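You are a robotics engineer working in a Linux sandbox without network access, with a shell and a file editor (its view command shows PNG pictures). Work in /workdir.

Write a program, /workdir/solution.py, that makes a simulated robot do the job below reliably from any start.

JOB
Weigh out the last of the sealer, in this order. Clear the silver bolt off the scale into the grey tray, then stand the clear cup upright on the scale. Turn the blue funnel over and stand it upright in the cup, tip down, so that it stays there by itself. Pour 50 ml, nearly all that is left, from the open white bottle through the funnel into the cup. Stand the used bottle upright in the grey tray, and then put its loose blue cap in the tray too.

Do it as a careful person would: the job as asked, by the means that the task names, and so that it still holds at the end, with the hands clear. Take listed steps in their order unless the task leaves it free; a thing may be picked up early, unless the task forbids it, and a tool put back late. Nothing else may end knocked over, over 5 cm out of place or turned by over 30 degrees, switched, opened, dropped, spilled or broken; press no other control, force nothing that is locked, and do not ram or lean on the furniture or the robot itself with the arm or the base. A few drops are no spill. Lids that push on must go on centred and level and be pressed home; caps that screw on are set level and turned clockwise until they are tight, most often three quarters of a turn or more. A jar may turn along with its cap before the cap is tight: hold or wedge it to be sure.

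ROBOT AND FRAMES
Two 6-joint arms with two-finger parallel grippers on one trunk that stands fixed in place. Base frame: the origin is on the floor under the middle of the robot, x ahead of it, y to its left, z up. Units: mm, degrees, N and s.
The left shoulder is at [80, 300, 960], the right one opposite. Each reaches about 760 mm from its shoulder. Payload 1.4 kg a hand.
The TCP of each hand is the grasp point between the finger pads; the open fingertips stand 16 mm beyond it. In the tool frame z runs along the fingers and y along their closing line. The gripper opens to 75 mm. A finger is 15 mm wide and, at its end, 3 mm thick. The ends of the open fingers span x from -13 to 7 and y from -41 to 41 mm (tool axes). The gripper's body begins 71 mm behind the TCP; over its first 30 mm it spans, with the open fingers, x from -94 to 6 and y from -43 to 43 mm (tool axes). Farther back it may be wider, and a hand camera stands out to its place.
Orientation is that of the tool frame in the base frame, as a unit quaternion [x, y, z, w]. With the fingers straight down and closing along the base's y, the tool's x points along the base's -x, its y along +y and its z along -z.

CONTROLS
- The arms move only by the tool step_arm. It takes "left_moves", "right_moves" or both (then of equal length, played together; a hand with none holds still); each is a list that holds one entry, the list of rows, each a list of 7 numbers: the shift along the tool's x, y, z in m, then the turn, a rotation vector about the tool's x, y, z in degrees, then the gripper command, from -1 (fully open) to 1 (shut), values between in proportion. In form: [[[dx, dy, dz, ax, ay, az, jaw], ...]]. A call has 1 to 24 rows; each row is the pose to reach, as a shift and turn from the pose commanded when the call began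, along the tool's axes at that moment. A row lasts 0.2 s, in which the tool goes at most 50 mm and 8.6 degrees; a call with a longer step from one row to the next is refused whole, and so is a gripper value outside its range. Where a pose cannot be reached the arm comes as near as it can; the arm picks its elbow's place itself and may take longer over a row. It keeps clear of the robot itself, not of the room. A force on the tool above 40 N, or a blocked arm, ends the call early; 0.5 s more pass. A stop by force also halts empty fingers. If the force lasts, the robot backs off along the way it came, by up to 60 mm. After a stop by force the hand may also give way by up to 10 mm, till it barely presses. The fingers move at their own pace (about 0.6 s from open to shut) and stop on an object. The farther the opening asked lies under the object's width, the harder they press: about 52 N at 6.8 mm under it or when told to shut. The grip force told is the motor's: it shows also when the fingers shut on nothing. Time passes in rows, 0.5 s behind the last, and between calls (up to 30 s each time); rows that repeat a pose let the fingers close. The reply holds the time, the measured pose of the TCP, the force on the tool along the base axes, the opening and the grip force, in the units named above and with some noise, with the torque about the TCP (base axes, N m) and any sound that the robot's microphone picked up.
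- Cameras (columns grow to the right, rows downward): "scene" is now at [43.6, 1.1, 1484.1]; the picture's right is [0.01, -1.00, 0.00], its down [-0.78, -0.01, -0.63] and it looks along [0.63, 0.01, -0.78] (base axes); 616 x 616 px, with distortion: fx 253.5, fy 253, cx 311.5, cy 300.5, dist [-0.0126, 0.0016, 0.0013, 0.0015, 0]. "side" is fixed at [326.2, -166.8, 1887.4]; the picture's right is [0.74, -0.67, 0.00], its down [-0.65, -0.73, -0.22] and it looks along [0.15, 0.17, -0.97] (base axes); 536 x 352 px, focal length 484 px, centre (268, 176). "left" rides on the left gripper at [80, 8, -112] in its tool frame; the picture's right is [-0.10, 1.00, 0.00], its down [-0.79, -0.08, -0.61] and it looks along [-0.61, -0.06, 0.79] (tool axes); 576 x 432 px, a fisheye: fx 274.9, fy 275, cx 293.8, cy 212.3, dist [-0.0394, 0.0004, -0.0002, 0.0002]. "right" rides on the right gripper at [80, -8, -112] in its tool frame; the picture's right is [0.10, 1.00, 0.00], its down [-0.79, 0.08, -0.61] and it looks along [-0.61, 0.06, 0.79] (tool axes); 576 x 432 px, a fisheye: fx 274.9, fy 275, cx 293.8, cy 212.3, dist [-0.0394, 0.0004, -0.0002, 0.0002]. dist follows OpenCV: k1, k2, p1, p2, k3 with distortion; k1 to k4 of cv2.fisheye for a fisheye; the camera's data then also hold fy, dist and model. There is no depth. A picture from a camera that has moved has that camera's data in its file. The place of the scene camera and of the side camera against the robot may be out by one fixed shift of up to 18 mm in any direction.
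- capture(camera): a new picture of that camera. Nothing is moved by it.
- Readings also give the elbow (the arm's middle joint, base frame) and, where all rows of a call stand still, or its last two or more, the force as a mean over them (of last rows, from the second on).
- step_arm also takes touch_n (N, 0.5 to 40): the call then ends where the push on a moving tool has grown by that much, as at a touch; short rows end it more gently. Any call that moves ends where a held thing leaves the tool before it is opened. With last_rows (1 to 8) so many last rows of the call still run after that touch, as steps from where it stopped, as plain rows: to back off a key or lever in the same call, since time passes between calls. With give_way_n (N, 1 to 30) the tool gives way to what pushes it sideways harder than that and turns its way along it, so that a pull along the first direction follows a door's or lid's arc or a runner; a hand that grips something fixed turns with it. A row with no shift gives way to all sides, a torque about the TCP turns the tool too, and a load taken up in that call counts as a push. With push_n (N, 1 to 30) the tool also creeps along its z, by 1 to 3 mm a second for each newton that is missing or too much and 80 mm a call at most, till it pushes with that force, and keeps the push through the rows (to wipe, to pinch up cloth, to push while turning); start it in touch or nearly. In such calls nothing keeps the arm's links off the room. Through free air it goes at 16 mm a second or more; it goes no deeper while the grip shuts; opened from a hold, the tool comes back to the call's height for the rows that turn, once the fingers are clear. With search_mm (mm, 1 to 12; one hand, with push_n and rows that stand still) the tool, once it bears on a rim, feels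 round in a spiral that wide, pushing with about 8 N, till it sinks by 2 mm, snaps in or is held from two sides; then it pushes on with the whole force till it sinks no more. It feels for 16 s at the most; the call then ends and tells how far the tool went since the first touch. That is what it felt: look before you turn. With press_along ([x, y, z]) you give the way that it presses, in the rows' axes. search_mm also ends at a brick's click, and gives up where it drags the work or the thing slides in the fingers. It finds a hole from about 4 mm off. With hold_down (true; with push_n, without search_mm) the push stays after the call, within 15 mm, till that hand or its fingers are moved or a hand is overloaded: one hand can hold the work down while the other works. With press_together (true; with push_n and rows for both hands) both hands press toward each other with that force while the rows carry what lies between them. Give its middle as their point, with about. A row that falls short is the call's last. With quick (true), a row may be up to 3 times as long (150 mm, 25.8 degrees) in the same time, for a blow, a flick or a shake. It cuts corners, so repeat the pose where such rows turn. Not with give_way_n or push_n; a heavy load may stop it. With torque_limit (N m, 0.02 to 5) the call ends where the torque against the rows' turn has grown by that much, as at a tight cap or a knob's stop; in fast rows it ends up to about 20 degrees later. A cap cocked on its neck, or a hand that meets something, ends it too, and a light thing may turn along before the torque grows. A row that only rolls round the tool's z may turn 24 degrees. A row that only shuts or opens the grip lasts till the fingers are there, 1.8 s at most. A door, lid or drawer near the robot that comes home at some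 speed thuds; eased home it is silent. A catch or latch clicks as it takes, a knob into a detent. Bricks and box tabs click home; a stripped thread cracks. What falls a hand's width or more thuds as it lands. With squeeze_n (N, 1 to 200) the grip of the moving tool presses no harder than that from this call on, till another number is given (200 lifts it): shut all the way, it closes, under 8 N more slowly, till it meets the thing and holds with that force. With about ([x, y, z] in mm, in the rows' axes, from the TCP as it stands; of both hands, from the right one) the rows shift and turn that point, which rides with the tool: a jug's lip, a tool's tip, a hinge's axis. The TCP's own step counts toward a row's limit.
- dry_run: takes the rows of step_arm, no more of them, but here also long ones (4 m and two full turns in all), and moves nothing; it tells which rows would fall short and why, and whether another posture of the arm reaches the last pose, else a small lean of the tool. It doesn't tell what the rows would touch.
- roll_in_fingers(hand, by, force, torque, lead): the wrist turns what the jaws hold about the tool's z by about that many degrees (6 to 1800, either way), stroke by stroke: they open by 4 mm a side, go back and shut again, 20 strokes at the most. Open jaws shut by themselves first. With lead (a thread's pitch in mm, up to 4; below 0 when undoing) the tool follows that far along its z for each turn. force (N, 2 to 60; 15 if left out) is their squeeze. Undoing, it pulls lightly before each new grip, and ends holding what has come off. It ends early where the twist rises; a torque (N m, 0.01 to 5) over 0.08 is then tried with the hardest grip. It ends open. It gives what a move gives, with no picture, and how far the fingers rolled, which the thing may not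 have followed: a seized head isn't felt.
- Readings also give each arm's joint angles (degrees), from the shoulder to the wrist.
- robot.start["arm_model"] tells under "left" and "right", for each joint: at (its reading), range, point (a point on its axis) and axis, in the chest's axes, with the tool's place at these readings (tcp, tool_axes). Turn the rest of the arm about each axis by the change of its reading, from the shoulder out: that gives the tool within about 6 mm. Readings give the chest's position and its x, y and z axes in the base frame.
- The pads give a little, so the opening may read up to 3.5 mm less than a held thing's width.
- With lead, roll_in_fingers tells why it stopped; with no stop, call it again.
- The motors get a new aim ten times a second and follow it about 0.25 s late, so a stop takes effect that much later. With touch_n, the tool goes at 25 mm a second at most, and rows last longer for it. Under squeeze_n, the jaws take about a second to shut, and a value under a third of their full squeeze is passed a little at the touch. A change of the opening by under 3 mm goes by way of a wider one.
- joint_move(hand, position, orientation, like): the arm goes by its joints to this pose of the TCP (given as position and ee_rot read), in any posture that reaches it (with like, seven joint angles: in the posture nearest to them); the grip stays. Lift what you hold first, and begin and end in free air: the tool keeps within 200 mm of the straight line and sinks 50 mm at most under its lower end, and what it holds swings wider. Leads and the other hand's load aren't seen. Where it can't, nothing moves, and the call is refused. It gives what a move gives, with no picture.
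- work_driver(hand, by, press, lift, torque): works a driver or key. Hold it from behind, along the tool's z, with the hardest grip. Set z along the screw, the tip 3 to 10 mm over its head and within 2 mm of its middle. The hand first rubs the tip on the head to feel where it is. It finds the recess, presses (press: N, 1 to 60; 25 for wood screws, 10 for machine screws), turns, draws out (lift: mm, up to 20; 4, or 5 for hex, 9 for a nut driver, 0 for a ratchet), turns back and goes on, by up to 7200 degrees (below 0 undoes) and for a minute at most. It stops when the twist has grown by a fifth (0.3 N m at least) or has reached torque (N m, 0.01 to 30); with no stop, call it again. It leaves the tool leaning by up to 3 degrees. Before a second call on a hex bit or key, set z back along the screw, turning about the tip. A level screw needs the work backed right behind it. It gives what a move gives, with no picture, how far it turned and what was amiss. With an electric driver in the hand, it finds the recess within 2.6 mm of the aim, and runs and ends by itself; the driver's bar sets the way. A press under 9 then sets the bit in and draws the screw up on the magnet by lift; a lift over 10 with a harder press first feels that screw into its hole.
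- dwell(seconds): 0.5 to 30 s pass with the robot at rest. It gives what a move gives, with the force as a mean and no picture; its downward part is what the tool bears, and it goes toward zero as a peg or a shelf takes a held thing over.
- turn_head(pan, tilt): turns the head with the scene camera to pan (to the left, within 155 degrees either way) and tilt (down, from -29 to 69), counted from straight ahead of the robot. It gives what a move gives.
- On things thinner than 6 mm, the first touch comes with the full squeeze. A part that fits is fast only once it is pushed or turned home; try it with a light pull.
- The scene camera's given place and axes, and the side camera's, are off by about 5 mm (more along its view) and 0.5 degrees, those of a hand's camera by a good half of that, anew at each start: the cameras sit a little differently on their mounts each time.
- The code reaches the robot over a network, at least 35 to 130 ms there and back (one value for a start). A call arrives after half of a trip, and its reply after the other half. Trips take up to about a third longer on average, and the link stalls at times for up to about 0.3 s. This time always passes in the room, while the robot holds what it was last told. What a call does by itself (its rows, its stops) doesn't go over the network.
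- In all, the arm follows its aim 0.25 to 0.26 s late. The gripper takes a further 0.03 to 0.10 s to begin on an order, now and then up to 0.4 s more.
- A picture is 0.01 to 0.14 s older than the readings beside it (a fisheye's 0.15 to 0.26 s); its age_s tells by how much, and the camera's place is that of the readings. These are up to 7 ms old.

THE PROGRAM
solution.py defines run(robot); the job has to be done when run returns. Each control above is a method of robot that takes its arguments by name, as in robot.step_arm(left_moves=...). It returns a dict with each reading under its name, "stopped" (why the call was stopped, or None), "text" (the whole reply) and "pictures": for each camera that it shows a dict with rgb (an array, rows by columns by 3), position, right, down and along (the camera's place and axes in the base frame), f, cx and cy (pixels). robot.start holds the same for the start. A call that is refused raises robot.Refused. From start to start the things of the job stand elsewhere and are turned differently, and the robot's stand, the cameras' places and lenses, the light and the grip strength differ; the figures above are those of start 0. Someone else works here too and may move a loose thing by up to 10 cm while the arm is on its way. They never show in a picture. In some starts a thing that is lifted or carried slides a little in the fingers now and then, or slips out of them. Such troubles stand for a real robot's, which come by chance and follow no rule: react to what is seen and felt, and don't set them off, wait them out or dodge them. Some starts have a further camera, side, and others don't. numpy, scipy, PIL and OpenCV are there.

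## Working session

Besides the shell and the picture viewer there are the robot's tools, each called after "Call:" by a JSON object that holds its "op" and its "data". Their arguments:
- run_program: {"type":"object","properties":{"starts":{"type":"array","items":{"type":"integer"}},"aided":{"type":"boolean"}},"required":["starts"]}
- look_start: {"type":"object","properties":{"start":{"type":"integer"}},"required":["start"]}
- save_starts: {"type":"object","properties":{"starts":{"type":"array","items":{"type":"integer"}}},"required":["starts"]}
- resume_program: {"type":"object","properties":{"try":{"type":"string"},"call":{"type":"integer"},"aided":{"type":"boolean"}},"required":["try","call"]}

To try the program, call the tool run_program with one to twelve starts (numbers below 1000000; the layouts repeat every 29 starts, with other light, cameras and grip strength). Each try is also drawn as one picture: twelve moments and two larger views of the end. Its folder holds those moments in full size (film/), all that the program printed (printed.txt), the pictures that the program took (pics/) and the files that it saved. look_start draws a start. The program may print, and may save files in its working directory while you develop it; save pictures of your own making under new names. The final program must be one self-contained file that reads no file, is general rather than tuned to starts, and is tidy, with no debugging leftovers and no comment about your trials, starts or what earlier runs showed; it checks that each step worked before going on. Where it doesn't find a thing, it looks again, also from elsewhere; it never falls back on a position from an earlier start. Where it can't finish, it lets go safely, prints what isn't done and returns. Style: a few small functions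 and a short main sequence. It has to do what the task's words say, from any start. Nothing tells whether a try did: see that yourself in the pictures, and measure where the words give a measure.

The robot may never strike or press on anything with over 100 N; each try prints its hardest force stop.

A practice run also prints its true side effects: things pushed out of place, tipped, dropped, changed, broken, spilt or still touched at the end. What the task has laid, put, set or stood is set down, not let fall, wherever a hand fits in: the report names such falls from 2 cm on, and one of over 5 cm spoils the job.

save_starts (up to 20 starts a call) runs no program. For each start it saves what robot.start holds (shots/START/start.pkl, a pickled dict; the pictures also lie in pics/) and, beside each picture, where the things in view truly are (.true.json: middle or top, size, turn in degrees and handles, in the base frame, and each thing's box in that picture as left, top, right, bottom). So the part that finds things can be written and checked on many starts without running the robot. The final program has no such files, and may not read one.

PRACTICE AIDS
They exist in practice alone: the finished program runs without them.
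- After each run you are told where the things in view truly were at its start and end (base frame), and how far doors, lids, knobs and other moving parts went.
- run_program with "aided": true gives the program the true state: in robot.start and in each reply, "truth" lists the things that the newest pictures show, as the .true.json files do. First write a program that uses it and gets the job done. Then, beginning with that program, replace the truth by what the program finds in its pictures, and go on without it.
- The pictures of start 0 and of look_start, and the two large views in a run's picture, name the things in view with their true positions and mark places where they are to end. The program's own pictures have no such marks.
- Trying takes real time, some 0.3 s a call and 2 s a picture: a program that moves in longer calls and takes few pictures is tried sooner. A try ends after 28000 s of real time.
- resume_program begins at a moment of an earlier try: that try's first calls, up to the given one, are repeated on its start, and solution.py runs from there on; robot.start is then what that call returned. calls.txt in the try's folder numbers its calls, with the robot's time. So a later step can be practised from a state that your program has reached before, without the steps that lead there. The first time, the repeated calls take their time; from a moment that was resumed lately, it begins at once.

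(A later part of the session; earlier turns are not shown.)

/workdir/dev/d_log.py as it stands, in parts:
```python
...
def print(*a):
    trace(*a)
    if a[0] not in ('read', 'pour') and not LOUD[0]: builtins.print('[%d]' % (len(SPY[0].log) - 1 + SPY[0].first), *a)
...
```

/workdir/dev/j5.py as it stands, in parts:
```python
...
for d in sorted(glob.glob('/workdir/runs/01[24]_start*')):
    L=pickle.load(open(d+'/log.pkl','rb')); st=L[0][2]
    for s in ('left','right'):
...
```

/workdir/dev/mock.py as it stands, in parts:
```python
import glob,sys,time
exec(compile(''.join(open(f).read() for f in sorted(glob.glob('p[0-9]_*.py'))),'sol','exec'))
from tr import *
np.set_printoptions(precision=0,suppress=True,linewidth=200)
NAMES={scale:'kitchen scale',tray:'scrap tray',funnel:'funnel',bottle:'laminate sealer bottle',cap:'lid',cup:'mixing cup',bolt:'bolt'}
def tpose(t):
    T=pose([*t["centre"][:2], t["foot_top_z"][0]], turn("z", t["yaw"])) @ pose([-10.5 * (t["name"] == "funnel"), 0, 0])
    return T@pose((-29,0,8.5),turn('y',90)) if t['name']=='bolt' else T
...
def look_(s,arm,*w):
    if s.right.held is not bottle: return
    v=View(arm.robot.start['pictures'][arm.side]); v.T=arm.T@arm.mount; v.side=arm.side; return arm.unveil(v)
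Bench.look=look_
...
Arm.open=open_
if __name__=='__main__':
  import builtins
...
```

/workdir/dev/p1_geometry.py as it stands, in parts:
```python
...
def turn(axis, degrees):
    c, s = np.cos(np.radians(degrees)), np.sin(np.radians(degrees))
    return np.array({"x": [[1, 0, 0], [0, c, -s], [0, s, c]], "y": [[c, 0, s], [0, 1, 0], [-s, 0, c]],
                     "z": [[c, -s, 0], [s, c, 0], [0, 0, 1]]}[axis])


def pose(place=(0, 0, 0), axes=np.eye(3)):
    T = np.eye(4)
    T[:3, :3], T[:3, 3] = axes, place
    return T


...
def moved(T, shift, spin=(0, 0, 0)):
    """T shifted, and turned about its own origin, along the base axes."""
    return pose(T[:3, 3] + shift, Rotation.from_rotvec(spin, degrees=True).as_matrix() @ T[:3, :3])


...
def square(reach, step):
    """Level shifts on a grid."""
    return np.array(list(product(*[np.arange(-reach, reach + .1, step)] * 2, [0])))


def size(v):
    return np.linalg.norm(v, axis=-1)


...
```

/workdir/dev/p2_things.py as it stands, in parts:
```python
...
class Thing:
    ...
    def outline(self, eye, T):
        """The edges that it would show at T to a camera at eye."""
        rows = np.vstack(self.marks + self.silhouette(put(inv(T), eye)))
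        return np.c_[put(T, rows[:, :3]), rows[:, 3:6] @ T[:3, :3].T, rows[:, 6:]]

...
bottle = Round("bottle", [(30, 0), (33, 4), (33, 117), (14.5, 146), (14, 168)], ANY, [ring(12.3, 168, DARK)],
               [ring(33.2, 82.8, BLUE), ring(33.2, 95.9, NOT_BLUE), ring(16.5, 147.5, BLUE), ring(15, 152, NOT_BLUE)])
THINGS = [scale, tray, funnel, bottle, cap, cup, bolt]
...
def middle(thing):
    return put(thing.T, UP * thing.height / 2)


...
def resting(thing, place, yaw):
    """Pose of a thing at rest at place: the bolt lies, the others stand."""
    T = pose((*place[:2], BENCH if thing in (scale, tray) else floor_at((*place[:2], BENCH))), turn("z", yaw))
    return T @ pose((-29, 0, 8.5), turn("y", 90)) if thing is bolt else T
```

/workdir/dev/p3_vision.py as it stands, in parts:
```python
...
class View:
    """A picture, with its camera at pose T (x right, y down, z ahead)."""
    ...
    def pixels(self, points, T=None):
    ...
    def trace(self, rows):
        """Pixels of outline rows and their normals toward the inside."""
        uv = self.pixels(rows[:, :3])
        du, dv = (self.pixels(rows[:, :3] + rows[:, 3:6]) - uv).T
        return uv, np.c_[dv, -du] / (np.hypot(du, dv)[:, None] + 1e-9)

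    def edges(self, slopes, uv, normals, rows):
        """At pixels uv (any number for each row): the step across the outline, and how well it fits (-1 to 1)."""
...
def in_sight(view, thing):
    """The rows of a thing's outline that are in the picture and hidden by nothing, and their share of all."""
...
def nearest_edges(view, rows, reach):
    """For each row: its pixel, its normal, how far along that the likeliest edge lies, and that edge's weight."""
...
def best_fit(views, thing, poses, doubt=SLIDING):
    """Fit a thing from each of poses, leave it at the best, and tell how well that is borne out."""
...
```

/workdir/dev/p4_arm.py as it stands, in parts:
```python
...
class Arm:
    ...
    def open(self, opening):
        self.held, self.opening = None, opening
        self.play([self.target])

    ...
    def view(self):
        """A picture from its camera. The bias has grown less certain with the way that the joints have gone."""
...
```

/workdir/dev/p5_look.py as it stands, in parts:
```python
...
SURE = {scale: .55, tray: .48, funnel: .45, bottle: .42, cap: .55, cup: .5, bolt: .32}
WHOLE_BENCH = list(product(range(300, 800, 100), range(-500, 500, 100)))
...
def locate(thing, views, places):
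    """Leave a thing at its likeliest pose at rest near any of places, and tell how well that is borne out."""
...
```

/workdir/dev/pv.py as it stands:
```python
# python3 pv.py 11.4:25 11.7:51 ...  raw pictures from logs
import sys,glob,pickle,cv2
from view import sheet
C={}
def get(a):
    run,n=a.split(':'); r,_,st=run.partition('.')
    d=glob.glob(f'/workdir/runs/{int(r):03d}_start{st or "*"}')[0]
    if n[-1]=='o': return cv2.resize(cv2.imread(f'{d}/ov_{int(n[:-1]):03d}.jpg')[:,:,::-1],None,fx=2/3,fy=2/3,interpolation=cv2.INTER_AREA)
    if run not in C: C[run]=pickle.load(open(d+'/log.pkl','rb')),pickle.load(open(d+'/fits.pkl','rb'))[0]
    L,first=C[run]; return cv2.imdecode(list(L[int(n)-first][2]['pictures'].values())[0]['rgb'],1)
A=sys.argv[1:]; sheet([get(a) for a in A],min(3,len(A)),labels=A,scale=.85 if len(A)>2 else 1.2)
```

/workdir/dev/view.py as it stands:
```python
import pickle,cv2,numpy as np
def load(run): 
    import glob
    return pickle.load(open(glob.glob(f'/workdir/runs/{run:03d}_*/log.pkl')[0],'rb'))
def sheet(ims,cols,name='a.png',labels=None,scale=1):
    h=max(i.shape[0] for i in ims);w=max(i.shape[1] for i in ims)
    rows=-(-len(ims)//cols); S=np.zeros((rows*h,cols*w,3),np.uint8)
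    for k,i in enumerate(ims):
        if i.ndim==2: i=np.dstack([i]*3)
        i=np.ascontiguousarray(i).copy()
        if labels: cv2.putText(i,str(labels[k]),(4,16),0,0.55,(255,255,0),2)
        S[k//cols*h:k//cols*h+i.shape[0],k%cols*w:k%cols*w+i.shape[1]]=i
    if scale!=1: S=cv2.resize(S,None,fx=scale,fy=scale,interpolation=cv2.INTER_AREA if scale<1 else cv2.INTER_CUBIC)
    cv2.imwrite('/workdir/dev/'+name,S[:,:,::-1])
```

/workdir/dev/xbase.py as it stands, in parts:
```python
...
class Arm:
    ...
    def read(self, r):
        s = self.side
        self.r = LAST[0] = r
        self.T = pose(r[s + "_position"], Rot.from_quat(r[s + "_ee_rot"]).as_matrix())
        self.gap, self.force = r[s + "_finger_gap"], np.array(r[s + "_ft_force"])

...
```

```bash
cd /workdir/dev; awk -F'[][]' '$2<=45' ../runs/016_start137/trace.txt | grep -v moved | cut -c1-200; python3 pv.py 16.137:4 16.137:13o 16.137:22o && echo ok
```

```text
[4] locate scale 1 50 0.80 [0. 0. 0.] False
[4] locate funnel 1 50 0.77 [-0.3 -1.7  0.5] False
[4] locate bottle 1 50 0.25 [359.2 102.    0. ] False
[4] locate tray 1 50 0.67 [-2.5  3.5  0.5] False
[4] locate cap 1 50 0.83 [2.8 1.5 0. ] False
[4] locate cup 1 50 0.90 [ 0.1 -2.   0. ] False
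[8] locate tray 3 9 0.77 [ 4.  -3.9  0.5] False
[8] locate bolt 3 4 0.44 [-128.9  -71.1   -0.5] -72
[11] look l err [-9.5  2.2  7.6] [ 0.5 -2.6 -1.3] gap 75.0 sca 0.73/1.0 (0 0 0); tra 0.76/0.8 (4 -4 1); fun 0.81/1.0 (1 1 1); cap 0.78/1.0 (-0 -1 0); cup 0.74/1.0 (-2 0 0); bol 0.34/1.0 (-129 -71 -0)
[13] look r err [-15.9  -6.3  10.7] [-2.7 -0.7  2.8] gap 75.0 sca 0.66/0.9 (0 0 0); tra 0.76/1.0 (4 -4 1); fun 0.61/1.0 (1 1 1); cap 0.66/1.0 (-0 -1 0); cup 0.94/1.0 (-2 1 0); bol 0.12/1.0 (-129 -71 -
[13] locate bottle 3 50 0.15 [-144.4 -265.5    0. ] False
[13] locate bottle 3 50 0.15 [-144.4 -265.5    0. ] False
[20] look l err [-10.2  -1.2   6.5] [-0.3 -2.1 -1.3] gap 75.0 sca 0.81/1.0 (0 0 0); tra 0.69/1.0 (4 -4 1); fun 0.75/0.9 (0 1 1); cap 0.82/1.0 (-0 -1 0); cup 0.67/0.1 (-2 0 0); bol 0.01/1.0 (-129 -71 -
[22] look r err [-11.8  -5.3   7.8] [-3.5 -0.5  3. ] gap 75.0 sca 0.71/1.0 (0 0 0); tra 0.67/1.0 (4 -4 1); fun 0.66/1.0 (1 1 1); cap 0.75/1.0 (-0 -1 0); cup 0.96/1.0 (-1 1 0); bol 0.01/1.0 (-129 -71 -
[22] locate bottle 3 50 0.26 [-144.4 -266.2    0. ] False
[22] locate bottle 3 50 0.26 [-144.4 -266.2    0. ] False
[29] look l err [-8.9  4.9  6. ] [ 0.8 -3.1 -1.1] gap 75.0 sca 0.73/1.0; tra 0.76/0.7 (4 -5 1); fun 0.79/1.0 (1 0 1); cap 0.77/1.0 (-0 -1 0); cup 0.71/1.0 (-1 0 0); bol 0.03/1.0 (-129 -72 -0)
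[31] look r err [-12.8  -5.2  10.3] [-1.7 -1.6  3. ] gap 75.0 sca 0.47/0.9; tra 0.66/1.0 (4 -4 1); fun 0.38/0.6 (0 0 1); cap 0.31/1.0 (-0 -1 0); cup 0.95/0.4 (-2 0 0); bol 0.23/1.0 (-129 -71 -0)
[31] locate bottle 3 50 0.18 [365.2 100.6   0. ] False
[31] locate bottle 3 50 0.18 [365.2 100.6   0. ] False
[31] Trouble: not found: bottle
[44] look l err [-9.2  2.9  6.6] [ 0.3 -2.7 -1.3] gap 75.0 sca 0.67/1.0 (0 0 0); tra 0.75/0.8 (4 -4 1); fun 0.81/1.0 (0 0 1); cap 0.79/1.0 (-0 -1 0); cup 0.78/1.0 (-2 0 0); bol 0.19/1.0 (-129 -71 -0)
ok
```

```bash
cd /workdir/dev; awk -F'[][]' '$2>=376 && $2<=480' ../runs/016_start144/trace.txt | grep -v "look l" | sed -E 's/(sca|fun|bot|cup|bol|tra) [^;]*;?//g' | cut -c1-140; echo; awk -F'[][]' '$2>=9 && $2<=58' ../runs/016_start158/trace.txt | grep -v -e "look l" -e moved | sed -E 's/(sca|fun|bot|cup|cap|tra) [^;]*;?//g'| cut -c1-140
```

```text
[376] moved [-1.6 -0.3 -2.8] [ 0.1 -0.1  0.1]
[378] look r err [-22.    4.3   0.4] [-0.2 -1.2 -0.5] gap 75.1  
[379] moved [-1.3  0.7 -0.1] [ 0.1 -0.  -0. ]
[385] look r err [-22.3  -2.   -1.2] [-0.8 -2.   0.1] gap 75.1     cap 0.80/1.0 (1 -1 0);  
[385] locate bottle 3 9 0.55 [ 0.8 -2.1 -1.5] False
[385] == stow_cap cpu 127
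[386] moved [-1.3  1.6  0. ] [0. 0. 0.]
[388] look r err [-20.6   4.5   2.7] [ 0.2 -2.1 -0.1] gap 59.9    cap 0.78/1.0 (0 -0 0); 
[389] moved [-0.7  0.1 -0.3] [0.3 0.  0.2]
[391] look r err [-20.3   6.5   2.6] [ 0.2 -2.1  0. ] gap 59.9   cap 0.76/1.0 (2 1 0); 
[392] moved [-0.4 -1.5 -0.8] [-0.   0.2  0.2]
[394] look r err [-20.2   6.8   2.5] [ 0.1 -1.9  0.1] gap 59.9   cap 0.58/1.0 (2 2 0); 
[395] moved [ 0.6 -0.7 -0.1] [-0.1  0.1  0. ]
[395] settle () 1 [ 0.6 -0.7 -0.1] [-0.1  0.1  0. ]
[396]       true lid [405. -40. 808.] tilt 0 yaw -86.0
[397] Trouble: the right hand missed the cap
[404] moved [-0.1 -1.7 -2. ] [-0.   0.2  0.3]
[405] moved [-1.7 -0.3  0.5] [-0.  -0.   0.1]
[411] look r err [-23.2  -0.3   1.4] [-1.1 -1.9  0.1] gap 74.7     cap 0.23/1.0 (8 12 0);  
[411] locate cap 3 9 0.80 [1.3 0.4 0. ] False
[411] == stow_cap cpu 134
[412] moved [ 0.2 -0.8 -0.5] [ 0.   0.3 -0.4]
[414] look r err [-21.5   5.4   3.2] [-0.1 -2.2 -0.3] gap 59.9    cap 0.78/1.0 (1 1 0); 
[415] moved [-1.6 -0.1 -0.3] [ 0.3  0.1 -0.1]
[417] look r err [-20.    6.1   3. ] [ 0.  -2.  -0.3] gap 59.9   cap 0.77/1.0 (2 3 0); 
[418] moved [-1.3 -0.7 -0.4] [-0.   0.1 -0.3]
[420] look r err [-19.7   6.2   2.4] [ 0.  -1.9 -0.3] gap 59.9   cap 0.62/1.0 (2 3 0); 
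[421] moved [-0.9 -0.2  0.1] [-0.   0.1 -0.2]
[421] settle () 1 [-0.9 -0.2  0.1] [-0.   0.1 -0.2]
[422]       true lid [382. -65. 808.] tilt 0 yaw -163.0
[422] STOP stopped in row 1 (right hand): the held thing left the tool; the commanded pose is now the measured one
[422] Trouble: the right arm stopped: stopped in row 1 (right hand): the held thing left the tool; the commanded pose is now the measured on
[429] moved [-0.2 -0.9 -2.3] [-0.1  0.1  0.3]
[430] moved [-1.8  0.4  0.9] [0.  0.1 0.2]
[436] look r err [-22.8  -0.5   1.7] [-1.1 -1.9  0. ] gap 75.1     cap 0.00/1.0 (24 27 0);  
[436] locate cap 3 9 0.78 [1.4 0.7 0. ] False
[436] == stow_cap cpu 144
[437] moved [ 0.2 -1.7 -1.7] [-0.1  0.1 -0.6]
[439] look r err [-21.4   6.1   3.6] [-0.1 -2.3 -0.4] gap 59.9    cap 0.77/1.0 (1 2 0); 
[440] moved [-0.3  0.3 -0.8] [-0.2  0.   0.3]
[442] look r err [-20.3   7.3   3.1] [-0.  -2.1 -0.3] gap 59.9   cap 0.75/1.0 (2 3 0); 
[443] moved [ 0.9  0.1 -0.5] [-0.1 -0.1 -0.2]
[445] look r err [-19.5   7.3   2.7] [ 0.1 -2.  -0.3] gap 59.9   cap 0.64/1.0 (3 4 0); 
[446] moved [ 0.  -1.1 -1.3] [-0.2  0.1 -0.1]
[447] settle () 2 [ 0.1  1.5 -0. ] [-0.1 -0.1 -0.1]
[448]       true lid [366. -85. 808.] tilt 0 yaw -148.0
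[448] STOP stopped in row 1 (right hand): the held thing left the tool; the commanded pose is now the measured one
[448] Trouble: the right arm stopped: stopped in row 1 (right hand): the held thing left the tool; the commanded pose is now the measured on
[455] moved [-0.1 -1.3 -1.4] [0.1 0.  0.3]
[456] moved [-0.3 -2.3 -1.7] [0.  0.1 0.3]
[462] look r err [-23.1   0.1   1.6] [-1.1 -1.8 -0. ] gap 74.7     cap 0.00/1.0 (18 24 0);  
[462] locate cap 3 9 0.77 [1.7 0.2 0. ] False
[462] == stow_cap cpu 151
[463] moved [ 0.2  0.5 -1.2] [-0.  -0.  -0.1]
[465] look r err [-21.    6.1   3.6] [-0.1 -2.2 -0.5] gap 59.9     cap 0.77/1.0 (2 2 0); 
[466] moved [-0.2  0.5 -1.2] [0.2 0.2 0.3]
[468] look r err [-19.9   7.2   2.8] [-0.  -2.2 -0.5] gap 59.9   cap 0.75/1.0 (2 3 0); 
[469] moved [-0.3  0.  -1.5] [-0.  -0.2 -0.1]
[471] look r err [-19.1   7.3   2.8] [ 0.  -2.1 -0.5] gap 59.9   cap 0.63/1.0 (3 4 0); 
[472] moved [-0.6  0.2 -1.6] [0.1 0.  0.1]
[474] settle () 3 [ 0.7  0.6 -0. ] [ 0.2 -0.  -0.3]
[475]       true lid [368. -87. 808.] tilt 0 yaw -147.0
[477]       true lid [368. -86. 837.] tilt 0 yaw -147.0
[477] moved [-0.4 -0.8 -1.2] [-0.1 -0.  -0.5]
[478]       true lid [ 603. -285.  869.] tilt 3 yaw 177.0
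[478] moved [ 0.5 -1.3  0.9] [ 0.2 -0.  -0.3]

[9] == clear_bolt cpu 15
[12] locate bolt 1 9 0.83 [-2.1 -2.9 -0.5] -1
[12] look r err [ 7.6 -8.4 -4.6] [ 0.9  1.2 -3.8] gap 75.1    bol 0.27/1.0 (-2 -2 -0)
[13]       true bolt [496. 109. 827.] tilt 0 yaw -56.0
[15] look r err [ 6.4 -7.3 -3.7] [ 0.7  1.2 -3.7] gap 75.1     bol 0.07/1.0 (85 -51 -0)
[18] look r err [ 6.7 -7.9 -3.7] [ 0.6  1.2 -3.8] gap 75.1    bol 0.08/1.0 (85 -51 -0)
[23] settle () 5 [0.5 0.1 2.3] [ 0.2 -0.1  0.1]
[25] Trouble: the right hand missed the bolt
[39] look r err [ 1.6 -5.7  2.4] [ 1.1  1.  -4. ] gap 74.7      bol 0.10/1.0 (85 -51 -0)
[39] locate bolt 3 9 0.44 [ 3.2 -0.  -0.5] -10
[39] == clear_bolt cpu 37
[42] locate bolt 1 9 0.51 [-0.8 -1.  -0.5] -4
[42] look r err [ 7.9 -8.1 -3.3] [ 0.2  0.2 -3.8] gap 74.7     bol 0.32/1.0 (-1 -1 -0)
[45] look r err [ 8.9 -9.4 -4.6] [ 0.2  0.1 -3.8] gap 74.7      bol 0.29/1.0 (-1 -2 -0)
[48] look r err [ 7.5 -8.4 -4.6] [ 0.3  0.2 -3.6] gap 74.7      bol 0.29/1.0 (-1 -2 -0)
[53] settle () 5 [0.6 1.8 2.7] [ 0.5 -0.6  0. ]
[56]       true bolt [494. 108. 851.] tilt 1 yaw -56.0
[57]       true bolt [ 569. -201.  874.] tilt 16 yaw -71.0
```

View /workdir/dev/a.png

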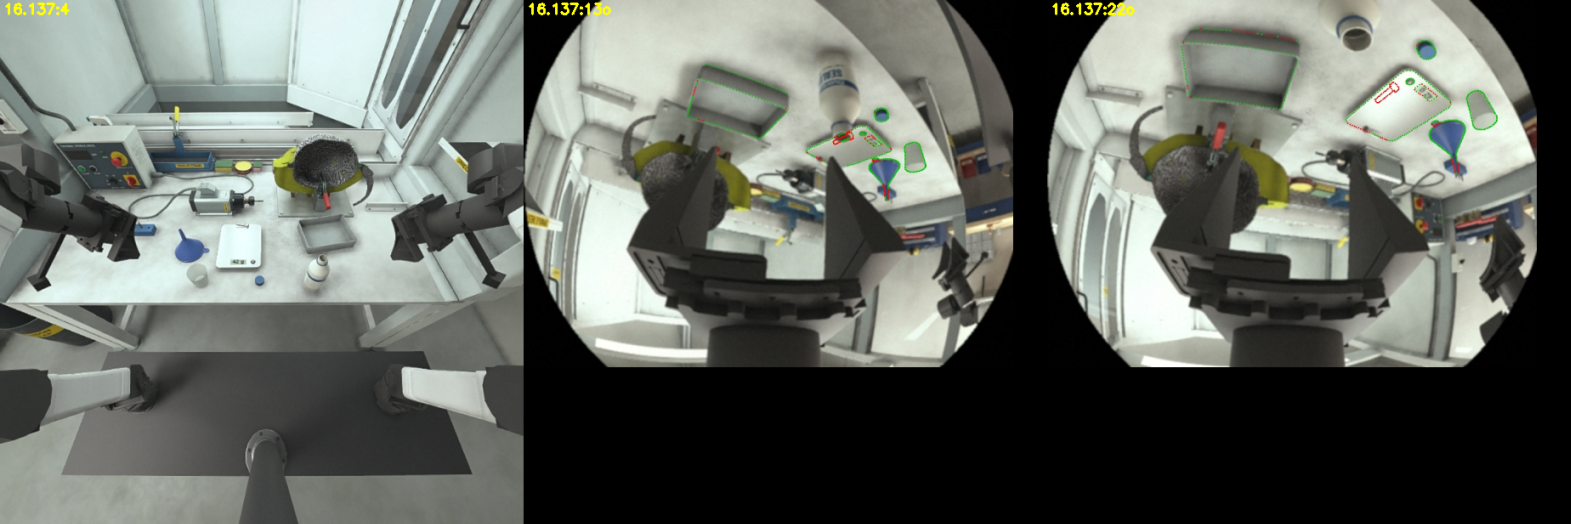

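```bash
cd /workdir/dev; cat > g1.py <<'E'
import glob,sys,pickle,time
exec(compile(''.join(open(f).read() for f in sorted(glob.glob('p[0-9]_*.py'))),'sol','exec'))
np.set_printoptions(precision=2,suppress=True,linewidth=200)
NAMES={scale:'kitchen scale',tray:'scrap tray',funnel:'funnel',bottle:'laminate sealer bottle',cap:'lid',cup:'mixing cup',bolt:'bolt'}
def load(d): return pickle.load(open(d+'/log.pkl','rb'))
def viewof(L,n):
    p=dict(list(L[n][2]['pictures'].values())[0]); p['rgb']=cv2.imdecode(p['rgb'],1); return View(p)
def tpose(t):
    T=pose([*t["centre"][:2], t["foot_top_z"][0]], turn("z", t["yaw"])) @ pose([-10.5 * (t["name"] == "funnel"), 0, 0])
    return T@pose((-29,0,8.5),turn('y',90)) if t['name']=='bolt' else T
def scores(view,thing,poses,shifts):
    found=[]
    for T in poses:
        rows = thing.outline(view.T[:3, 3], T); rows = rows[::len(rows) // 60 + 1]
        fit = view.edges(view.soft, view.pixels(rows[:, :3] + shifts[:, None]), view.trace(rows)[1], rows)[1].mean(1)
        found.append((fit.max(), moved(T, shifts[fit.argmax()])))
    return sorted(found,key=lambda x:-x[0])
if __name__=='__main__':
  for d in sorted(glob.glob('../runs/01[456]_*')):
    L=load(d); v=viewof(L,4); tt={t['name']:t for t in L[0][2]['truth']}; o=[]
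    for th in (bottle,cup,cap):
        T0=tpose(tt[NAMES[th]]); f=scores(v,th,[resting(th,p,0) for p in WHOLE_BENCH],square(48,4))
        good=[(k,round(float(s),2)) for k,(s,T) in enumerate(f) if size((T-T0)[:2,3])<35]; bad=[round(float(s),2) for s,T in f if size((T-T0)[:2,3])>35]
        o.append(f'{th.name} {good[:1]} {bad[0]} {bad[4]}')
    print(d[8:],*o)
E
OMP_NUM_THREADS=1 timeout 550 python3 g1.py
```

```text
014_start10 bottle [(0, 0.39)] 0.35 0.26 cup [(0, 0.89)] 0.66 0.53 cap [(0, 0.89)] 0.52 0.28
014_start12 bottle [(0, 0.4)] 0.33 0.28 cup [(0, 0.83)] 0.61 0.48 cap [(0, 0.91)] 0.53 0.26
014_start14 bottle [(0, 0.33)] 0.32 0.27 cup [(0, 0.89)] 0.76 0.5 cap [(0, 0.91)] 0.37 0.27
014_start17 bottle [(0, 0.47)] 0.38 0.24 cup [(0, 0.83)] 0.62 0.49 cap [(0, 0.9)] 0.52 0.26
014_start18 bottle [(0, 0.32)] 0.31 0.27 cup [(0, 0.77)] 0.59 0.48 cap [(0, 0.9)] 0.39 0.3
014_start2 bottle [(0, 0.43)] 0.28 0.24 cup [(0, 0.86)] 0.6 0.46 cap [(0, 0.89)] 0.49 0.29
014_start20 bottle [(0, 0.41)] 0.27 0.22 cup [(0, 0.94)] 0.74 0.46 cap [(0, 0.89)] 0.49 0.24
014_start24 bottle [(0, 0.34)] 0.34 0.23 cup [(0, 0.9)] 0.74 0.49 cap [(0, 0.9)] 0.53 0.25
014_start26 bottle [(0, 0.33)] 0.3 0.22 cup [(0, 0.9)] 0.76 0.54 cap [(0, 0.91)] 0.54 0.31
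014_start3 bottle [(0, 0.5)] 0.26 0.21 cup [(0, 0.87)] 0.75 0.49 cap [(0, 0.87)] 0.49 0.27
014_start4 bottle [(0, 0.37)] 0.34 0.28 cup [(0, 0.88)] 0.76 0.52 cap [(0, 0.87)] 0.37 0.28
014_start60 bottle [(0, 0.37)] 0.3 0.22 cup [(0, 0.77)] 0.55 0.52 cap [(0, 0.89)] 0.57 0.35
015_start116 bottle [(0, 0.43)] 0.31 0.25 cup [(0, 0.78)] 0.62 0.52 cap [(0, 0.87)] 0.58 0.29
015_start117 bottle [(0, 0.46)] 0.28 0.24 cup [(0, 0.9)] 0.65 0.51 cap [(0, 0.88)] 0.53 0.32
015_start121 bottle [(0, 0.41)] 0.27 0.25 cup [(0, 0.91)] 0.66 0.47 cap [(0, 0.89)] 0.51 0.28
015_start122 bottle [(0, 0.36)] 0.29 0.26 cup [(0, 0.89)] 0.72 0.55 cap [(0, 0.87)] 0.55 0.29
015_start123 bottle [(0, 0.39)] 0.29 0.24 cup [(0, 0.86)] 0.67 0.61 cap [(0, 0.87)] 0.37 0.3
015_start124 bottle [(0, 0.35)] 0.27 0.25 cup [(0, 0.91)] 0.75 0.57 cap [(0, 0.88)] 0.54 0.32
015_start125 bottle [(0, 0.29)] 0.24 0.23 cup [(0, 0.92)] 0.72 0.5 cap [(0, 0.89)] 0.38 0.24
015_start127 bottle [(0, 0.33)] 0.27 0.21 cup [(0, 0.92)] 0.72 0.5 cap [(0, 0.88)] 0.49 0.31
015_start129 bottle [(0, 0.33)] 0.28 0.23 cup [(0, 0.9)] 0.69 0.46 cap [(0, 0.9)] 0.37 0.24
015_start131 bottle [(0, 0.37)] 0.3 0.27 cup [(0, 0.89)] 0.76 0.56 cap [(0, 0.89)] 0.51 0.29
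015_start132 bottle [(0, 0.37)] 0.34 0.24 cup [(0, 0.89)] 0.67 0.54 cap [(0, 0.87)] 0.36 0.29
015_start135 bottle [(0, 0.34)] 0.31 0.26 cup [(0, 0.9)] 0.74 0.54 cap [(0, 0.89)] 0.54 0.31
016_start125 bottle [(0, 0.29)] 0.25 0.23 cup [(0, 0.92)] 0.75 0.48 cap [(0, 0.89)] 0.38 0.24
016_start137 bottle [(9, 0.22)] 0.29 0.24 cup [(0, 0.88)] 0.73 0.53 cap [(0, 0.89)] 0.37 0.25
016_start138 bottle [(0, 0.34)] 0.26 0.23 cup [(0, 0.92)] 0.71 0.48 cap [(0, 0.89)] 0.48 0.29
016_start139 bottle [(0, 0.31)] 0.27 0.23 cup [(0, 0.94)] 0.7 0.52 cap [(0, 0.88)] 0.51 0.22
016_start141 bottle [(0, 0.45)] 0.29 0.24 cup [(0, 0.9)] 0.67 0.51 cap [(0, 0.89)] 0.52 0.28
016_start143 bottle [(0, 0.35)] 0.26 0.22 cup [(0, 0.93)] 0.69 0.51 cap [(0, 0.88)] 0.55 0.24
016_start144 bottle [(0, 0.33)] 0.26 0.23 cup [(0, 0.92)] 0.75 0.55 cap [(0, 0.87)] 0.52 0.28
016_start146 bottle [(0, 0.46)] 0.26 0.21 cup [(0, 0.9)] 0.67 0.48 cap [(0, 0.87)] 0.54 0.35
016_start147 bottle [(0, 0.43)] 0.31 0.26 cup [(0, 0.88)] 0.6 0.47 cap [(0, 0.89)] 0.52 0.3
016_start154 bottle [(1, 0.36)] 0.36 0.25 cup [(0, 0.89)] 0.7 0.58 cap [(0, 0.91)] 0.41 0.26
016_start158 bottle [(1, 0.34)] 0.36 0.23 cup [(0, 0.88)] 0.61 0.48 cap [(0, 0.9)] 0.37 0.29
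016_start163 bottle [(1, 0.33)] 0.35 0.29 cup [(0, 0.81)] 0.59 0.5 cap [(0, 0.89)] 0.41 0.26
```

```bash
cd /workdir/dev; cat > g2.py <<'E'
from g1 import *
import os
if not os.path.exists('wake.pkl'):
    W=[]
    for d in sorted(glob.glob('../runs/01[12456]_*')):
        L=load(d); caps=[i for i,x in enumerate(L) if x[0]=='capture'][:3]
        W.append((d,[L[i] for i in caps],{t['name']:t for i in [0]+caps for t in L[i][2]['truth']}))
    pickle.dump(W,open('wake.pkl','wb'))
W=pickle.load(open('wake.pkl','rb'))
def scores(view,thing,poses,shifts,n,sl):
    found=[]
    for T in poses:
        rows = thing.outline(view.T[:3, 3], T); rows = rows[::len(rows) // n + 1]
        fit = view.edges(sl(view), view.pixels(rows[:, :3] + shifts[:, None]), view.trace(rows)[1], rows)[1].mean(1)
        found.append((fit.max(), moved(T, shifts[fit.argmax()])))
    return sorted(found,key=lambda x:-x[0])
if __name__=='__main__':
  V=[(viewof(L,0),tt) for d,L,tt in W]
  for name,n,sl in (('soft60',60,lambda v:v.soft),('soft150',150,lambda v:v.soft),('sharp60',60,lambda v:v.sharp),('sharp150',150,lambda v:v.sharp))[int(sys.argv[1])::2]:
   for th in (bottle,cup):
    R=[];t0=time.time()
    for v,tt in V:
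        T0=tpose(tt[NAMES[th]]); f=scores(v,th,[resting(th,p,0) for p in WHOLE_BENCH],square(48,4),n,sl)
        good=[(k,s) for k,(s,T) in enumerate(f) if size((T-T0)[:2,3])<35] or [(50,0)]; bad=[s for s,T in f if size((T-T0)[:2,3])>35]
        R.append((*good[0],bad[0],bad[4]))
    R=np.array(R); print(name,th.name,'ranks',np.sort(R[:,0])[-5:],'good',np.percentile(R[:,1],[0,10,50]),'margin5',np.percentile(R[:,1]-R[:,3],[0,10,50]),'%.1fs'%((time.time()-t0)/len(V)))
E
export OMP_NUM_THREADS=1; python3 -c "import g2"; (timeout 500 python3 g2.py 0 & timeout 500 python3 g2.py 1; wait)
python3 - <<'E'
from g2 import *
from view import sheet
ims=[]
for d,L,tt in W:
    if d[-3:] in('137','125','139','117') or d.endswith('014_start18'):
        v=viewof(L,0); bottle.T=None; f=locate(bottle,[v],[tt[NAMES[bottle]]['centre']]); print(d,f,middle(bottle)-tt[NAMES[bottle]]['centre'])
        c=v.pixels(middle(bottle)).astype(int)-32; k=7
        im=cv2.resize(v.lens['rgb'][c[1]:c[1]+64,c[0]:c[0]+64],None,fx=k,fy=k,interpolation=cv2.INTER_CUBIC)
        rows,_=in_sight(v,bottle); uv,n,off,w=nearest_edges(v,rows,1.3)
        for u,x in zip((uv-c+.5)*k-.5,w): cv2.circle(im,tuple(np.round(u).astype(int)),1,(0,200,0) if x>.4 else (255,0,0),-1)
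        ims.append(im)
sheet(ims,3)
E
```

```text
soft60 bottle ranks [1. 1. 1. 3. 9.] good [0.22 0.31 0.37] margin5 [-0.02  0.06  0.12] 0.2s
soft60 cup ranks [0. 0. 0. 0. 0.] good [0.77 0.8  0.89] margin5 [0.24 0.29 0.37] 0.1s
sharp60 bottle ranks [0. 0. 0. 0. 0.] good [0.3  0.36 0.42] margin5 [0.08 0.15 0.2 ] 0.2s
sharp60 cup ranks [0. 0. 0. 0. 0.] good [0.83 0.89 0.93] margin5 [0.37 0.42 0.46] 0.1s
soft150 bottle ranks [1. 1. 1. 2. 4.] good [0.23 0.29 0.36] margin5 [0.   0.05 0.12] 0.3s
soft150 cup ranks [0. 0. 0. 0. 0.] good [0.75 0.79 0.89] margin5 [0.25 0.27 0.37] 0.2s
sharp150 bottle ranks [0. 0. 0. 0. 0.] good [0.33 0.36 0.42] margin5 [0.12 0.15 0.22] 0.3s
sharp150 cup ranks [0. 0. 0. 0. 0.] good [0.83 0.88 0.93] margin5 [0.38 0.42 0.47] 0.2s
../runs/014_start18 0.4807716042758522 [-11.18  11.9   -0.  ]
../runs/015_start117 0.6151945368823452 [-9.41  8.91 -0.  ]
../runs/015_start125 0.542243569929092 [-19.88   6.26  -0.  ]
../runs/016_start125 0.5188518242502009 [-20.69   6.37  -0.  ]
../runs/016_start137 0.4837818059976772 [-11.71   1.75   0.  ]
../runs/016_start139 0.4777147752733146 [ 2.8   8.77 -0.  ]
```

```bash
cd /workdir/dev; cat > g3.py <<'E'
from g2 import *
def scores(view,thing,poses,shifts,n):
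    found=[]
    for T in poses:
        rows = thing.outline(view.T[:3, 3], T); rows = rows[::len(rows) // n + 1]
        uv,nn=view.pixels(rows[:, :3] + shifts[:, None]), view.trace(rows)[1]
        a,b = (view.edges(s,uv,nn, rows)[1].mean(1) for s in (view.soft,view.sharp))
        found.append([(fit.max(), moved(T, shifts[fit.argmax()])) for fit in (a,b,(a+b)/2)])
    return [sorted(f,key=lambda x:-x[0]) for f in zip(*found)]
V=[(viewof(L,0),tt) for d,L,tt in W]
yaws = {scale: range(-138, -40, 8), tray: np.arange(0, 180, 7.5), funnel: range(0, 360, 20)}
for th in (scale,tray,funnel,bottle,cap,cup)[int(sys.argv[1])::2]:
    R=[];t0=time.time(); F=[]
    for v,tt in V:
        for t in THINGS: t.T=None
        T0=tpose(tt[NAMES[th]]); r=[]
        for f in scores(v,th,[resting(th,p,y) for p in WHOLE_BENCH for y in yaws.get(th,[0])],square(49,7) if th in yaws else square(48,4),100):
            good=[(k,s) for k,(s,T) in enumerate(f) if size((T-T0)[:2,3])<35] or [(50,0)]; bad=[s for s,T in f if size((T-T0)[:2,3])>35]
            r.append((*good[0],bad[0],bad[4]))
        R.append(r); g=[0]; b=[0]
        for s,T in f[:5]:
            x=best_fit([v],th,[T]); (g if size((th.T-T0)[:2,3])<35 else b).append(x)
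        F.append((max(g),max(b)))
    F=np.array(F); print(th.name,'final good',np.percentile(F[:,0],[0,10,50]),'bad',np.percentile(F[:,1],[50,90,100]),'gap',(F[:,0]-F[:,1]).min().round(2),'SURE',SURE[th])
    for name,R in zip(('soft','sharp','both'),np.array(R).swapaxes(0,1)):
        print('   ',name,th.name,'ranks',np.sort(R[:,0])[-5:],'good',np.percentile(R[:,1],[0,10,50]),'margin5',np.percentile(R[:,1]-R[:,3],[0,10,50]),'%.1fs'%((time.time()-t0)/len(V)),flush=True)
E
export OMP_NUM_THREADS=1; (timeout 570 python3 g3.py 0 >o1 2>&1 & timeout 570 python3 g3.py 1 >o2 2>&1; wait); cat o1 o2; python3 pv.py 16.144:391o 16.144:394o 16.144:445o 15.121:301o 16.158:15o 16.158:18o
```

```text
scale final good [0.6  0.65 0.75] bad [0.18 0.49 0.56] gap 0.12 SURE 0.55
    soft scale ranks [0. 0. 0. 0. 0.] good [0.57 0.71 0.81] margin5 [0.14 0.22 0.35] 1.7s
    sharp scale ranks [0. 0. 0. 0. 0.] good [0.59 0.65 0.79] margin5 [0.16 0.23 0.37] 1.7s
    both scale ranks [0. 0. 0. 0. 0.] good [0.58 0.67 0.8 ] margin5 [0.2  0.22 0.37] 1.7s
funnel final good [0.63 0.69 0.75] bad [0. 0. 0.] gap 0.63 SURE 0.45
    soft funnel ranks [0. 0. 0. 0. 1.] good [0.69 0.72 0.75] margin5 [0.03 0.49 0.59] 3.3s
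    sharp funnel ranks [0. 0. 0. 0. 0.] good [0.63 0.66 0.71] margin5 [0.45 0.49 0.56] 3.3s
    both funnel ranks [0. 0. 0. 0. 1.] good [0.65 0.68 0.73] margin5 [0.45 0.49 0.58] 3.3s
cap final good [0.75 0.78 0.82] bad [0.42 0.44 0.45] gap 0.33 SURE 0.55
    soft cap ranks [0. 0. 0. 0. 0.] good [0.86 0.87 0.89] margin5 [0.53 0.57 0.6 ] 0.3s
    sharp cap ranks [0. 0. 0. 0. 0.] good [0.82 0.83 0.87] margin5 [0.53 0.57 0.6 ] 0.3s
    both cap ranks [0. 0. 0. 0. 0.] good [0.84 0.85 0.88] margin5 [0.53 0.57 0.61] 0.3s
tray final good [0.   0.43 0.57] bad [0.4  0.57 0.61] gap -0.61 SURE 0.48
    soft tray ranks [50. 50. 50. 50. 54.] good [0.   0.41 0.71] margin5 [-0.58 -0.06  0.24] 4.2s
    sharp tray ranks [50. 50. 50. 50. 77.] good [0.   0.32 0.65] margin5 [-0.54 -0.14  0.24] 4.2s
    both tray ranks [ 11.  50.  50.  50. 114.] good [0.   0.47 0.67] margin5 [-0.55  0.05  0.24] 4.2s
bottle final good [0.45 0.46 0.53] bad [0.27 0.32 0.36] gap 0.15 SURE 0.42
    soft bottle ranks [1. 1. 1. 1. 8.] good [0.22 0.29 0.36] margin5 [-0.01  0.05  0.12] 0.4s
    sharp bottle ranks [0. 0. 0. 0. 0.] good [0.31 0.36 0.43] margin5 [0.11 0.15 0.22] 0.4s
    both bottle ranks [0. 0. 0. 0. 0.] good [0.29 0.32 0.38] margin5 [0.07 0.1  0.16] 0.4s
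cup final good [0.82 0.85 0.88] bad [0.55 0.63 0.66] gap 0.2 SURE 0.5
    soft cup ranks [0. 0. 0. 0. 0.] good [0.75 0.79 0.89] margin5 [0.25 0.27 0.37] 0.4s
    sharp cup ranks [0. 0. 0. 0. 0.] good [0.83 0.88 0.93] margin5 [0.38 0.42 0.47] 0.4s
    both cup ranks [0. 0. 0. 0. 0.] good [0.81 0.84 0.9 ] margin5 [0.29 0.36 0.42] 0.4s
```

```bash
cd /workdir/dev; for d in ../runs/01[12456]_*; do echo -n "${d:8} "; grep "locate tray" $d/trace.txt | head -3 | sed -E 's/locate tray//; s/False//; s/ +/ /g' | tr '\n' ' '; echo; done | cut -c1-150
```

```text
011_start0 [4] 1 50 0.66 [-3.6 9.8 0.5]  [8] 3 9 0.78 [ 1.9 -1.3 0.5]  [268] 3 9 0.58 [ 1.1 -9.1 0.5]  
011_start1 [4] 1 50 0.66 [-3.1 -4.5 0.5]  [8] 3 9 0.69 [-0.2 -1.2 0.5]  [313] 3 9 0.56 [-0.9 -2. 0.5]  
011_start18 [4] 1 50 0.55 [-7.5 6.2 0.5]  [8] 3 9 0.74 [ 1.1 -0.8 0.5]  [392] 2 9 0.68 [ 3.6 -3.1 0.5]  
011_start2 [4] 1 50 0.59 [-3.8 3.7 0.5]  [8] 3 9 0.72 [ 3.9 -2.5 0.5]  
011_start26 [4] 1 50 0.61 [-17.6 10.9 0.5]  [8] 3 9 0.60 [-7.2 -0.4 0.5]  
011_start4 [4] 1 50 0.57 [-6.7 12.7 0.5]  [8] 3 9 0.72 [ 1.4 -1.8 0.5]  
011_start7 [4] 1 50 0.55 [-11.8 11.1 0.5]  [8] 3 9 0.59 [ 2.2 -2.1 0.5]  
011_start9 [4] 1 50 0.53 [-14.5 9. 0.5]  [8] 3 9 0.63 [-0.6 -1.4 0.5]  [491] 3 9 0.48 [-0.4 0.2 0.5]  
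012_start10 [4] 1 50 0.49 [-19.4 12. 0.5]  [8] 3 9 0.63 [-1.6 0.1 0.5]  [104] 3 9 0.63 [ 0.9 -2.6 0.5]  
012_start12 [4] 1 50 0.65 [-6.7 6.2 0.5]  [8] 3 9 0.75 [-0.4 -2.1 0.5]  [371] 3 9 0.41 [-5.5 5.7 0.5]  
012_start15 [4] 1 50 0.60 [-3.4 12.4 0.5]  [8] 3 9 0.63 [ 4.6 -1.9 0.5]  [356] 3 9 0.50 [ 5.4 -2.9 0.5]  
012_start21 [4] 1 50 0.70 [-2.4 4.3 0.5]  [8] 3 9 0.76 [ 2.7 -3.4 0.5]  [356] 3 9 0.48 [-4.2 -1.7 0.5]  
012_start26 [4] 1 50 0.61 [-6.6 11.7 0.5]  [8] 3 9 0.68 [-2.2 -2. 0.5]  [246] 3 9 0.55 [-0.9 -3.4 0.5]  
012_start3 [4] 1 50 0.53 [-7.6 6.6 0.5]  [8] 3 9 0.69 [ 1.6 -2.2 0.5]  
012_start4 [4] 1 50 0.56 [-6.9 12.2 0.5]  [8] 3 9 0.72 [ 1.1 -1.7 0.5]  
012_start47 [4] 1 50 0.54 [-9.1 4.9 0.5]  [8] 3 9 0.72 [ 1.5 -2.2 0.5]  [371] 3 9 0.65 [ 3.9 -1.4 0.5]  
012_start5 [4] 1 50 0.61 [-12.3 4.2 0.5]  [8] 3 9 0.70 [-4.8 -0.1 0.5]  [320] 3 9 0.56 [ 0.2 -3.6 0.5]  
012_start6 [4] 1 50 0.57 [-13.7 22.1 0.5]  [8] 3 9 0.57 [0.6 5.6 0.5]  [271] 3 9 0.45 [0.6 8.4 0.5]  
012_start60 [4] 1 50 0.65 [-6.5 11.9 0.5]  [8] 3 9 0.71 [ 1.4 -2. 0.5]  [485] 3 9 0.57 [ 3.9 -1.8 0.5]  
012_start7 [4] 1 50 0.54 [-11.9 10.8 0.5]  [8] 3 9 0.60 [ 3. -2. 0.5]  [469] 3 9 0.37 [-11.9 3.1 0.5]  
014_start10 [4] 1 50 0.49 [-17.2 11. 0.5]  [8] 3 9 0.62 [-1.5 0.1 0.5]  [30] 2 9 0.66 [-3.7 0.1 0.5]  
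014_start12 [4] 1 50 0.65 [-6.3 6.2 0.5]  [8] 3 9 0.74 [-0.8 -1.3 0.5]  [347] 3 9 0.40 [-1.2 11.9 0.5]  
014_start14 [4] 1 50 0.51 [-10.8 16.7 0.5]  [8] 3 9 0.64 [-1.7 2. 0.5]  [308] 3 9 0.54 [-0. -2.1 0.5]  
014_start17 [4] 1 50 0.53 [-14.6 14.9 0.5]  [8] 3 9 0.64 [-0.2 1.4 0.5]  
014_start18 [4] 1 50 0.54 [-7.5 7.2 0.5]  [8] 3 9 0.73 [ 0.5 -0.2 0.5]  [347] 3 9 0.65 [ 1.1 -1. 0.5]  
014_start2 [4] 1 50 0.62 [0.1 8.1 0.5]  [8] 3 9 0.73 [ 4.4 -2.4 0.5]  [330] 3 9 0.52 [-3. -4.2 0.5]  
014_start20 [4] 1 50 0.55 [-6.8 4.2 0.5]  [8] 3 9 0.69 [-3. -1.3 0.5]  [465] 2 9 0.54 [-7.7 -1. 0.5]  
014_start24 [4] 1 50 0.52 [-6.8 15.8 0.5]  [8] 3 9 0.62 [-1.3 -2.8 0.5]  
014_start26 [4] 1 50 0.61 [-6.6 11.8 0.5]  [8] 3 9 0.68 [-1.3 -2.1 0.5]  [315] 3 9 0.53 [-9.6 -2.5 0.5]  
014_start3 [4] 1 50 0.46 [-9.2 8.4 0.5]  [8] 3 50 0.67 [ 0.1 -0.8 0.5]  [438] 2 9 0.42 [-7. -7.4 0.5]  
014_start4 [4] 1 50 0.58 [-6.6 12.7 0.5]  [8] 3 9 0.73 [ 1.5 -2.1 0.5]  [249] 3 9 0.50 [-3.9 8.8 0.5]  
014_start60 [4] 1 50 0.62 [-7.1 11.4 0.5]  [8] 3 9 0.70 [ 1.1 -1.8 0.5]  [383] 3 9 0.42 [-6.3 15.7 0.5]  
015_start116 [4] 1 50 0.57 [-7.5 16.7 0.5]  [8] 3 9 0.73 [2.3 0.1 0.5]  [292] 3 9 0.58 [ 5.6 -0.5 0.5]  
015_start117 [4] 1 50 0.70 [0.7 9.3 0.5]  [8] 3 9 0.73 [3.6 1.1 0.5]  [328] 2 9 0.59 [2.9 2.7 0.5]  
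015_start121 [4] 1 50 0.61 [-14.2 11.4 0.5]  [8] 3 9 0.68 [-2.5 -0.4 0.5]  [278] 3 9 0.58 [-1.3 -3.6 0.5]  
015_start122 [4] 1 50 0.58 [-10.2 22.7 0.5]  [8] 3 9 0.72 [2.2 1.1 0.5]  [291] 3 9 0.59 [ 2.3 -1.7 0.5]  
015_start123 [4] 1 50 0.59 [-20.6 11.5 0.5]  [8] 3 9 0.60 [-7. -0.6 0.5]  [60] 2 9 0.65 [-2. -4. 0.5]  
015_start124 [4] 1 50 0.53 [-19.4 7.3 0.5]  [8] 3 9 0.61 [-0.8 -1.2 0.5]  [280] 3 9 0.56 [-0.4 0.8 0.5]  
015_start125 [4] 1 50 0.60 [-15.2 9.7 0.5]  [8] 3 9 0.63 [-7.1 0.2 0.5]  [465] 3 9 0.55 [-1. -2.5 0.5]  
015_start127 [4] 1 50 0.59 [-13.2 14.3 0.5]  [8] 3 9 0.64 [ 1.8 -1.7 0.5]  [305] 3 9 0.56 [ 1.4 -2.3 0.5]  
015_start129 [4] 1 50 0.62 [-5.4 15.7 0.5]  [8] 3 9 0.74 [ 1.2 -1.2 0.5]  [286] 3 9 0.60 [ 0.7 -1.7 0.5]  
015_start131 [4] 1 50 0.71 [-1.6 0.1 0.5]  [8] 3 9 0.67 [ 0.2 -1.3 0.5]  [303] 3 9 0.54 [-1.3 -1. 0.5]  
015_start132 [4] 1 50 0.67 [-1.5 4.6 0.5]  [8] 3 9 0.72 [ 1.9 -2.7 0.5]  [346] 3 9 0.66 [ 2.4 -4.4 0.5]  
015_start135 [4] 1 50 0.64 [-1.9 5.2 0.5]  [8] 3 9 0.70 [2.5 0.4 0.5]  [365] 2 9 0.48 [2.6 3.7 0.5]  
016_start125 [4] 1 50 0.60 [-16.5 10.2 0.5]  [8] 3 9 0.68 [-1. -0.1 0.5]  [336] 3 9 0.58 [-1.6 -2.3 0.5]  
016_start137 [4] 1 50 0.67 [-2.5 3.5 0.5]  [8] 3 9 0.77 [ 4. -3.9 0.5]  
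016_start138 [4] 1 50 0.57 [-13.3 15.1 0.5]  [8] 3 9 0.61 [0.8 2. 0.5]  [285] 3 9 0.56 [ 8.9 -1.9 0.5]  
016_start139 [4] 1 50 0.60 [-5.7 1.2 0.5]  [8] 3 9 0.72 [ 1.1 -1.5 0.5]  
016_start141 [4] 1 50 0.55 [-5.3 6.1 0.5]  [8] 3 9 0.66 [ 0.2 -2.4 0.5]  [320] 3 9 0.54 [ 1.5 -1.7 0.5]  
016_start143 [4] 1 50 0.60 [-2.6 7.5 0.5]  [8] 3 9 0.67 [ 2.2 -3.6 0.5]  
016_start144 [4] 1 50 0.53 [-12.5 7.5 0.5]  [8] 3 9 0.69 [ 1.3 -1.9 0.5]  [363] 3 9 0.57 [ 0. -3.1 0.5]  
016_start146 [4] 1 50 0.64 [-4.2 9.3 0.5]  [8] 3 9 0.71 [0. 1. 0.5]  [284] 3 9 0.62 [ 0.4 -3.4 0.5]  
016_start147 [4] 1 50 0.62 [-6.2 9.5 0.5]  [8] 3 9 0.72 [ 3. -2.7 0.5]  [308] 3 9 0.45 [-6.8 1.8 0.5]  
016_start154 [4] 1 50 0.54 [-13.4 19.4 0.5]  [8] 3 9 0.62 [-0.2 0.3 0.5]  [311] 3 9 0.52 [-0.8 -0.5 0.5]  
016_start158 [4] 1 50 0.73 [-1.5 6.9 0.5]  [8] 3 9 0.76 [ 1.5 -2.2 0.5]  [334] 3 9 0.63 [ 1. -1.6 0.5]  
016_start163 [4] 1 50 0.61 [-3.5 2.3 0.5]  [8] 3 9 0.72 [ 2.4 -1. 0.5]  [332] 3 9 0.63 [ 3.4 -3.3 0.5]  
```

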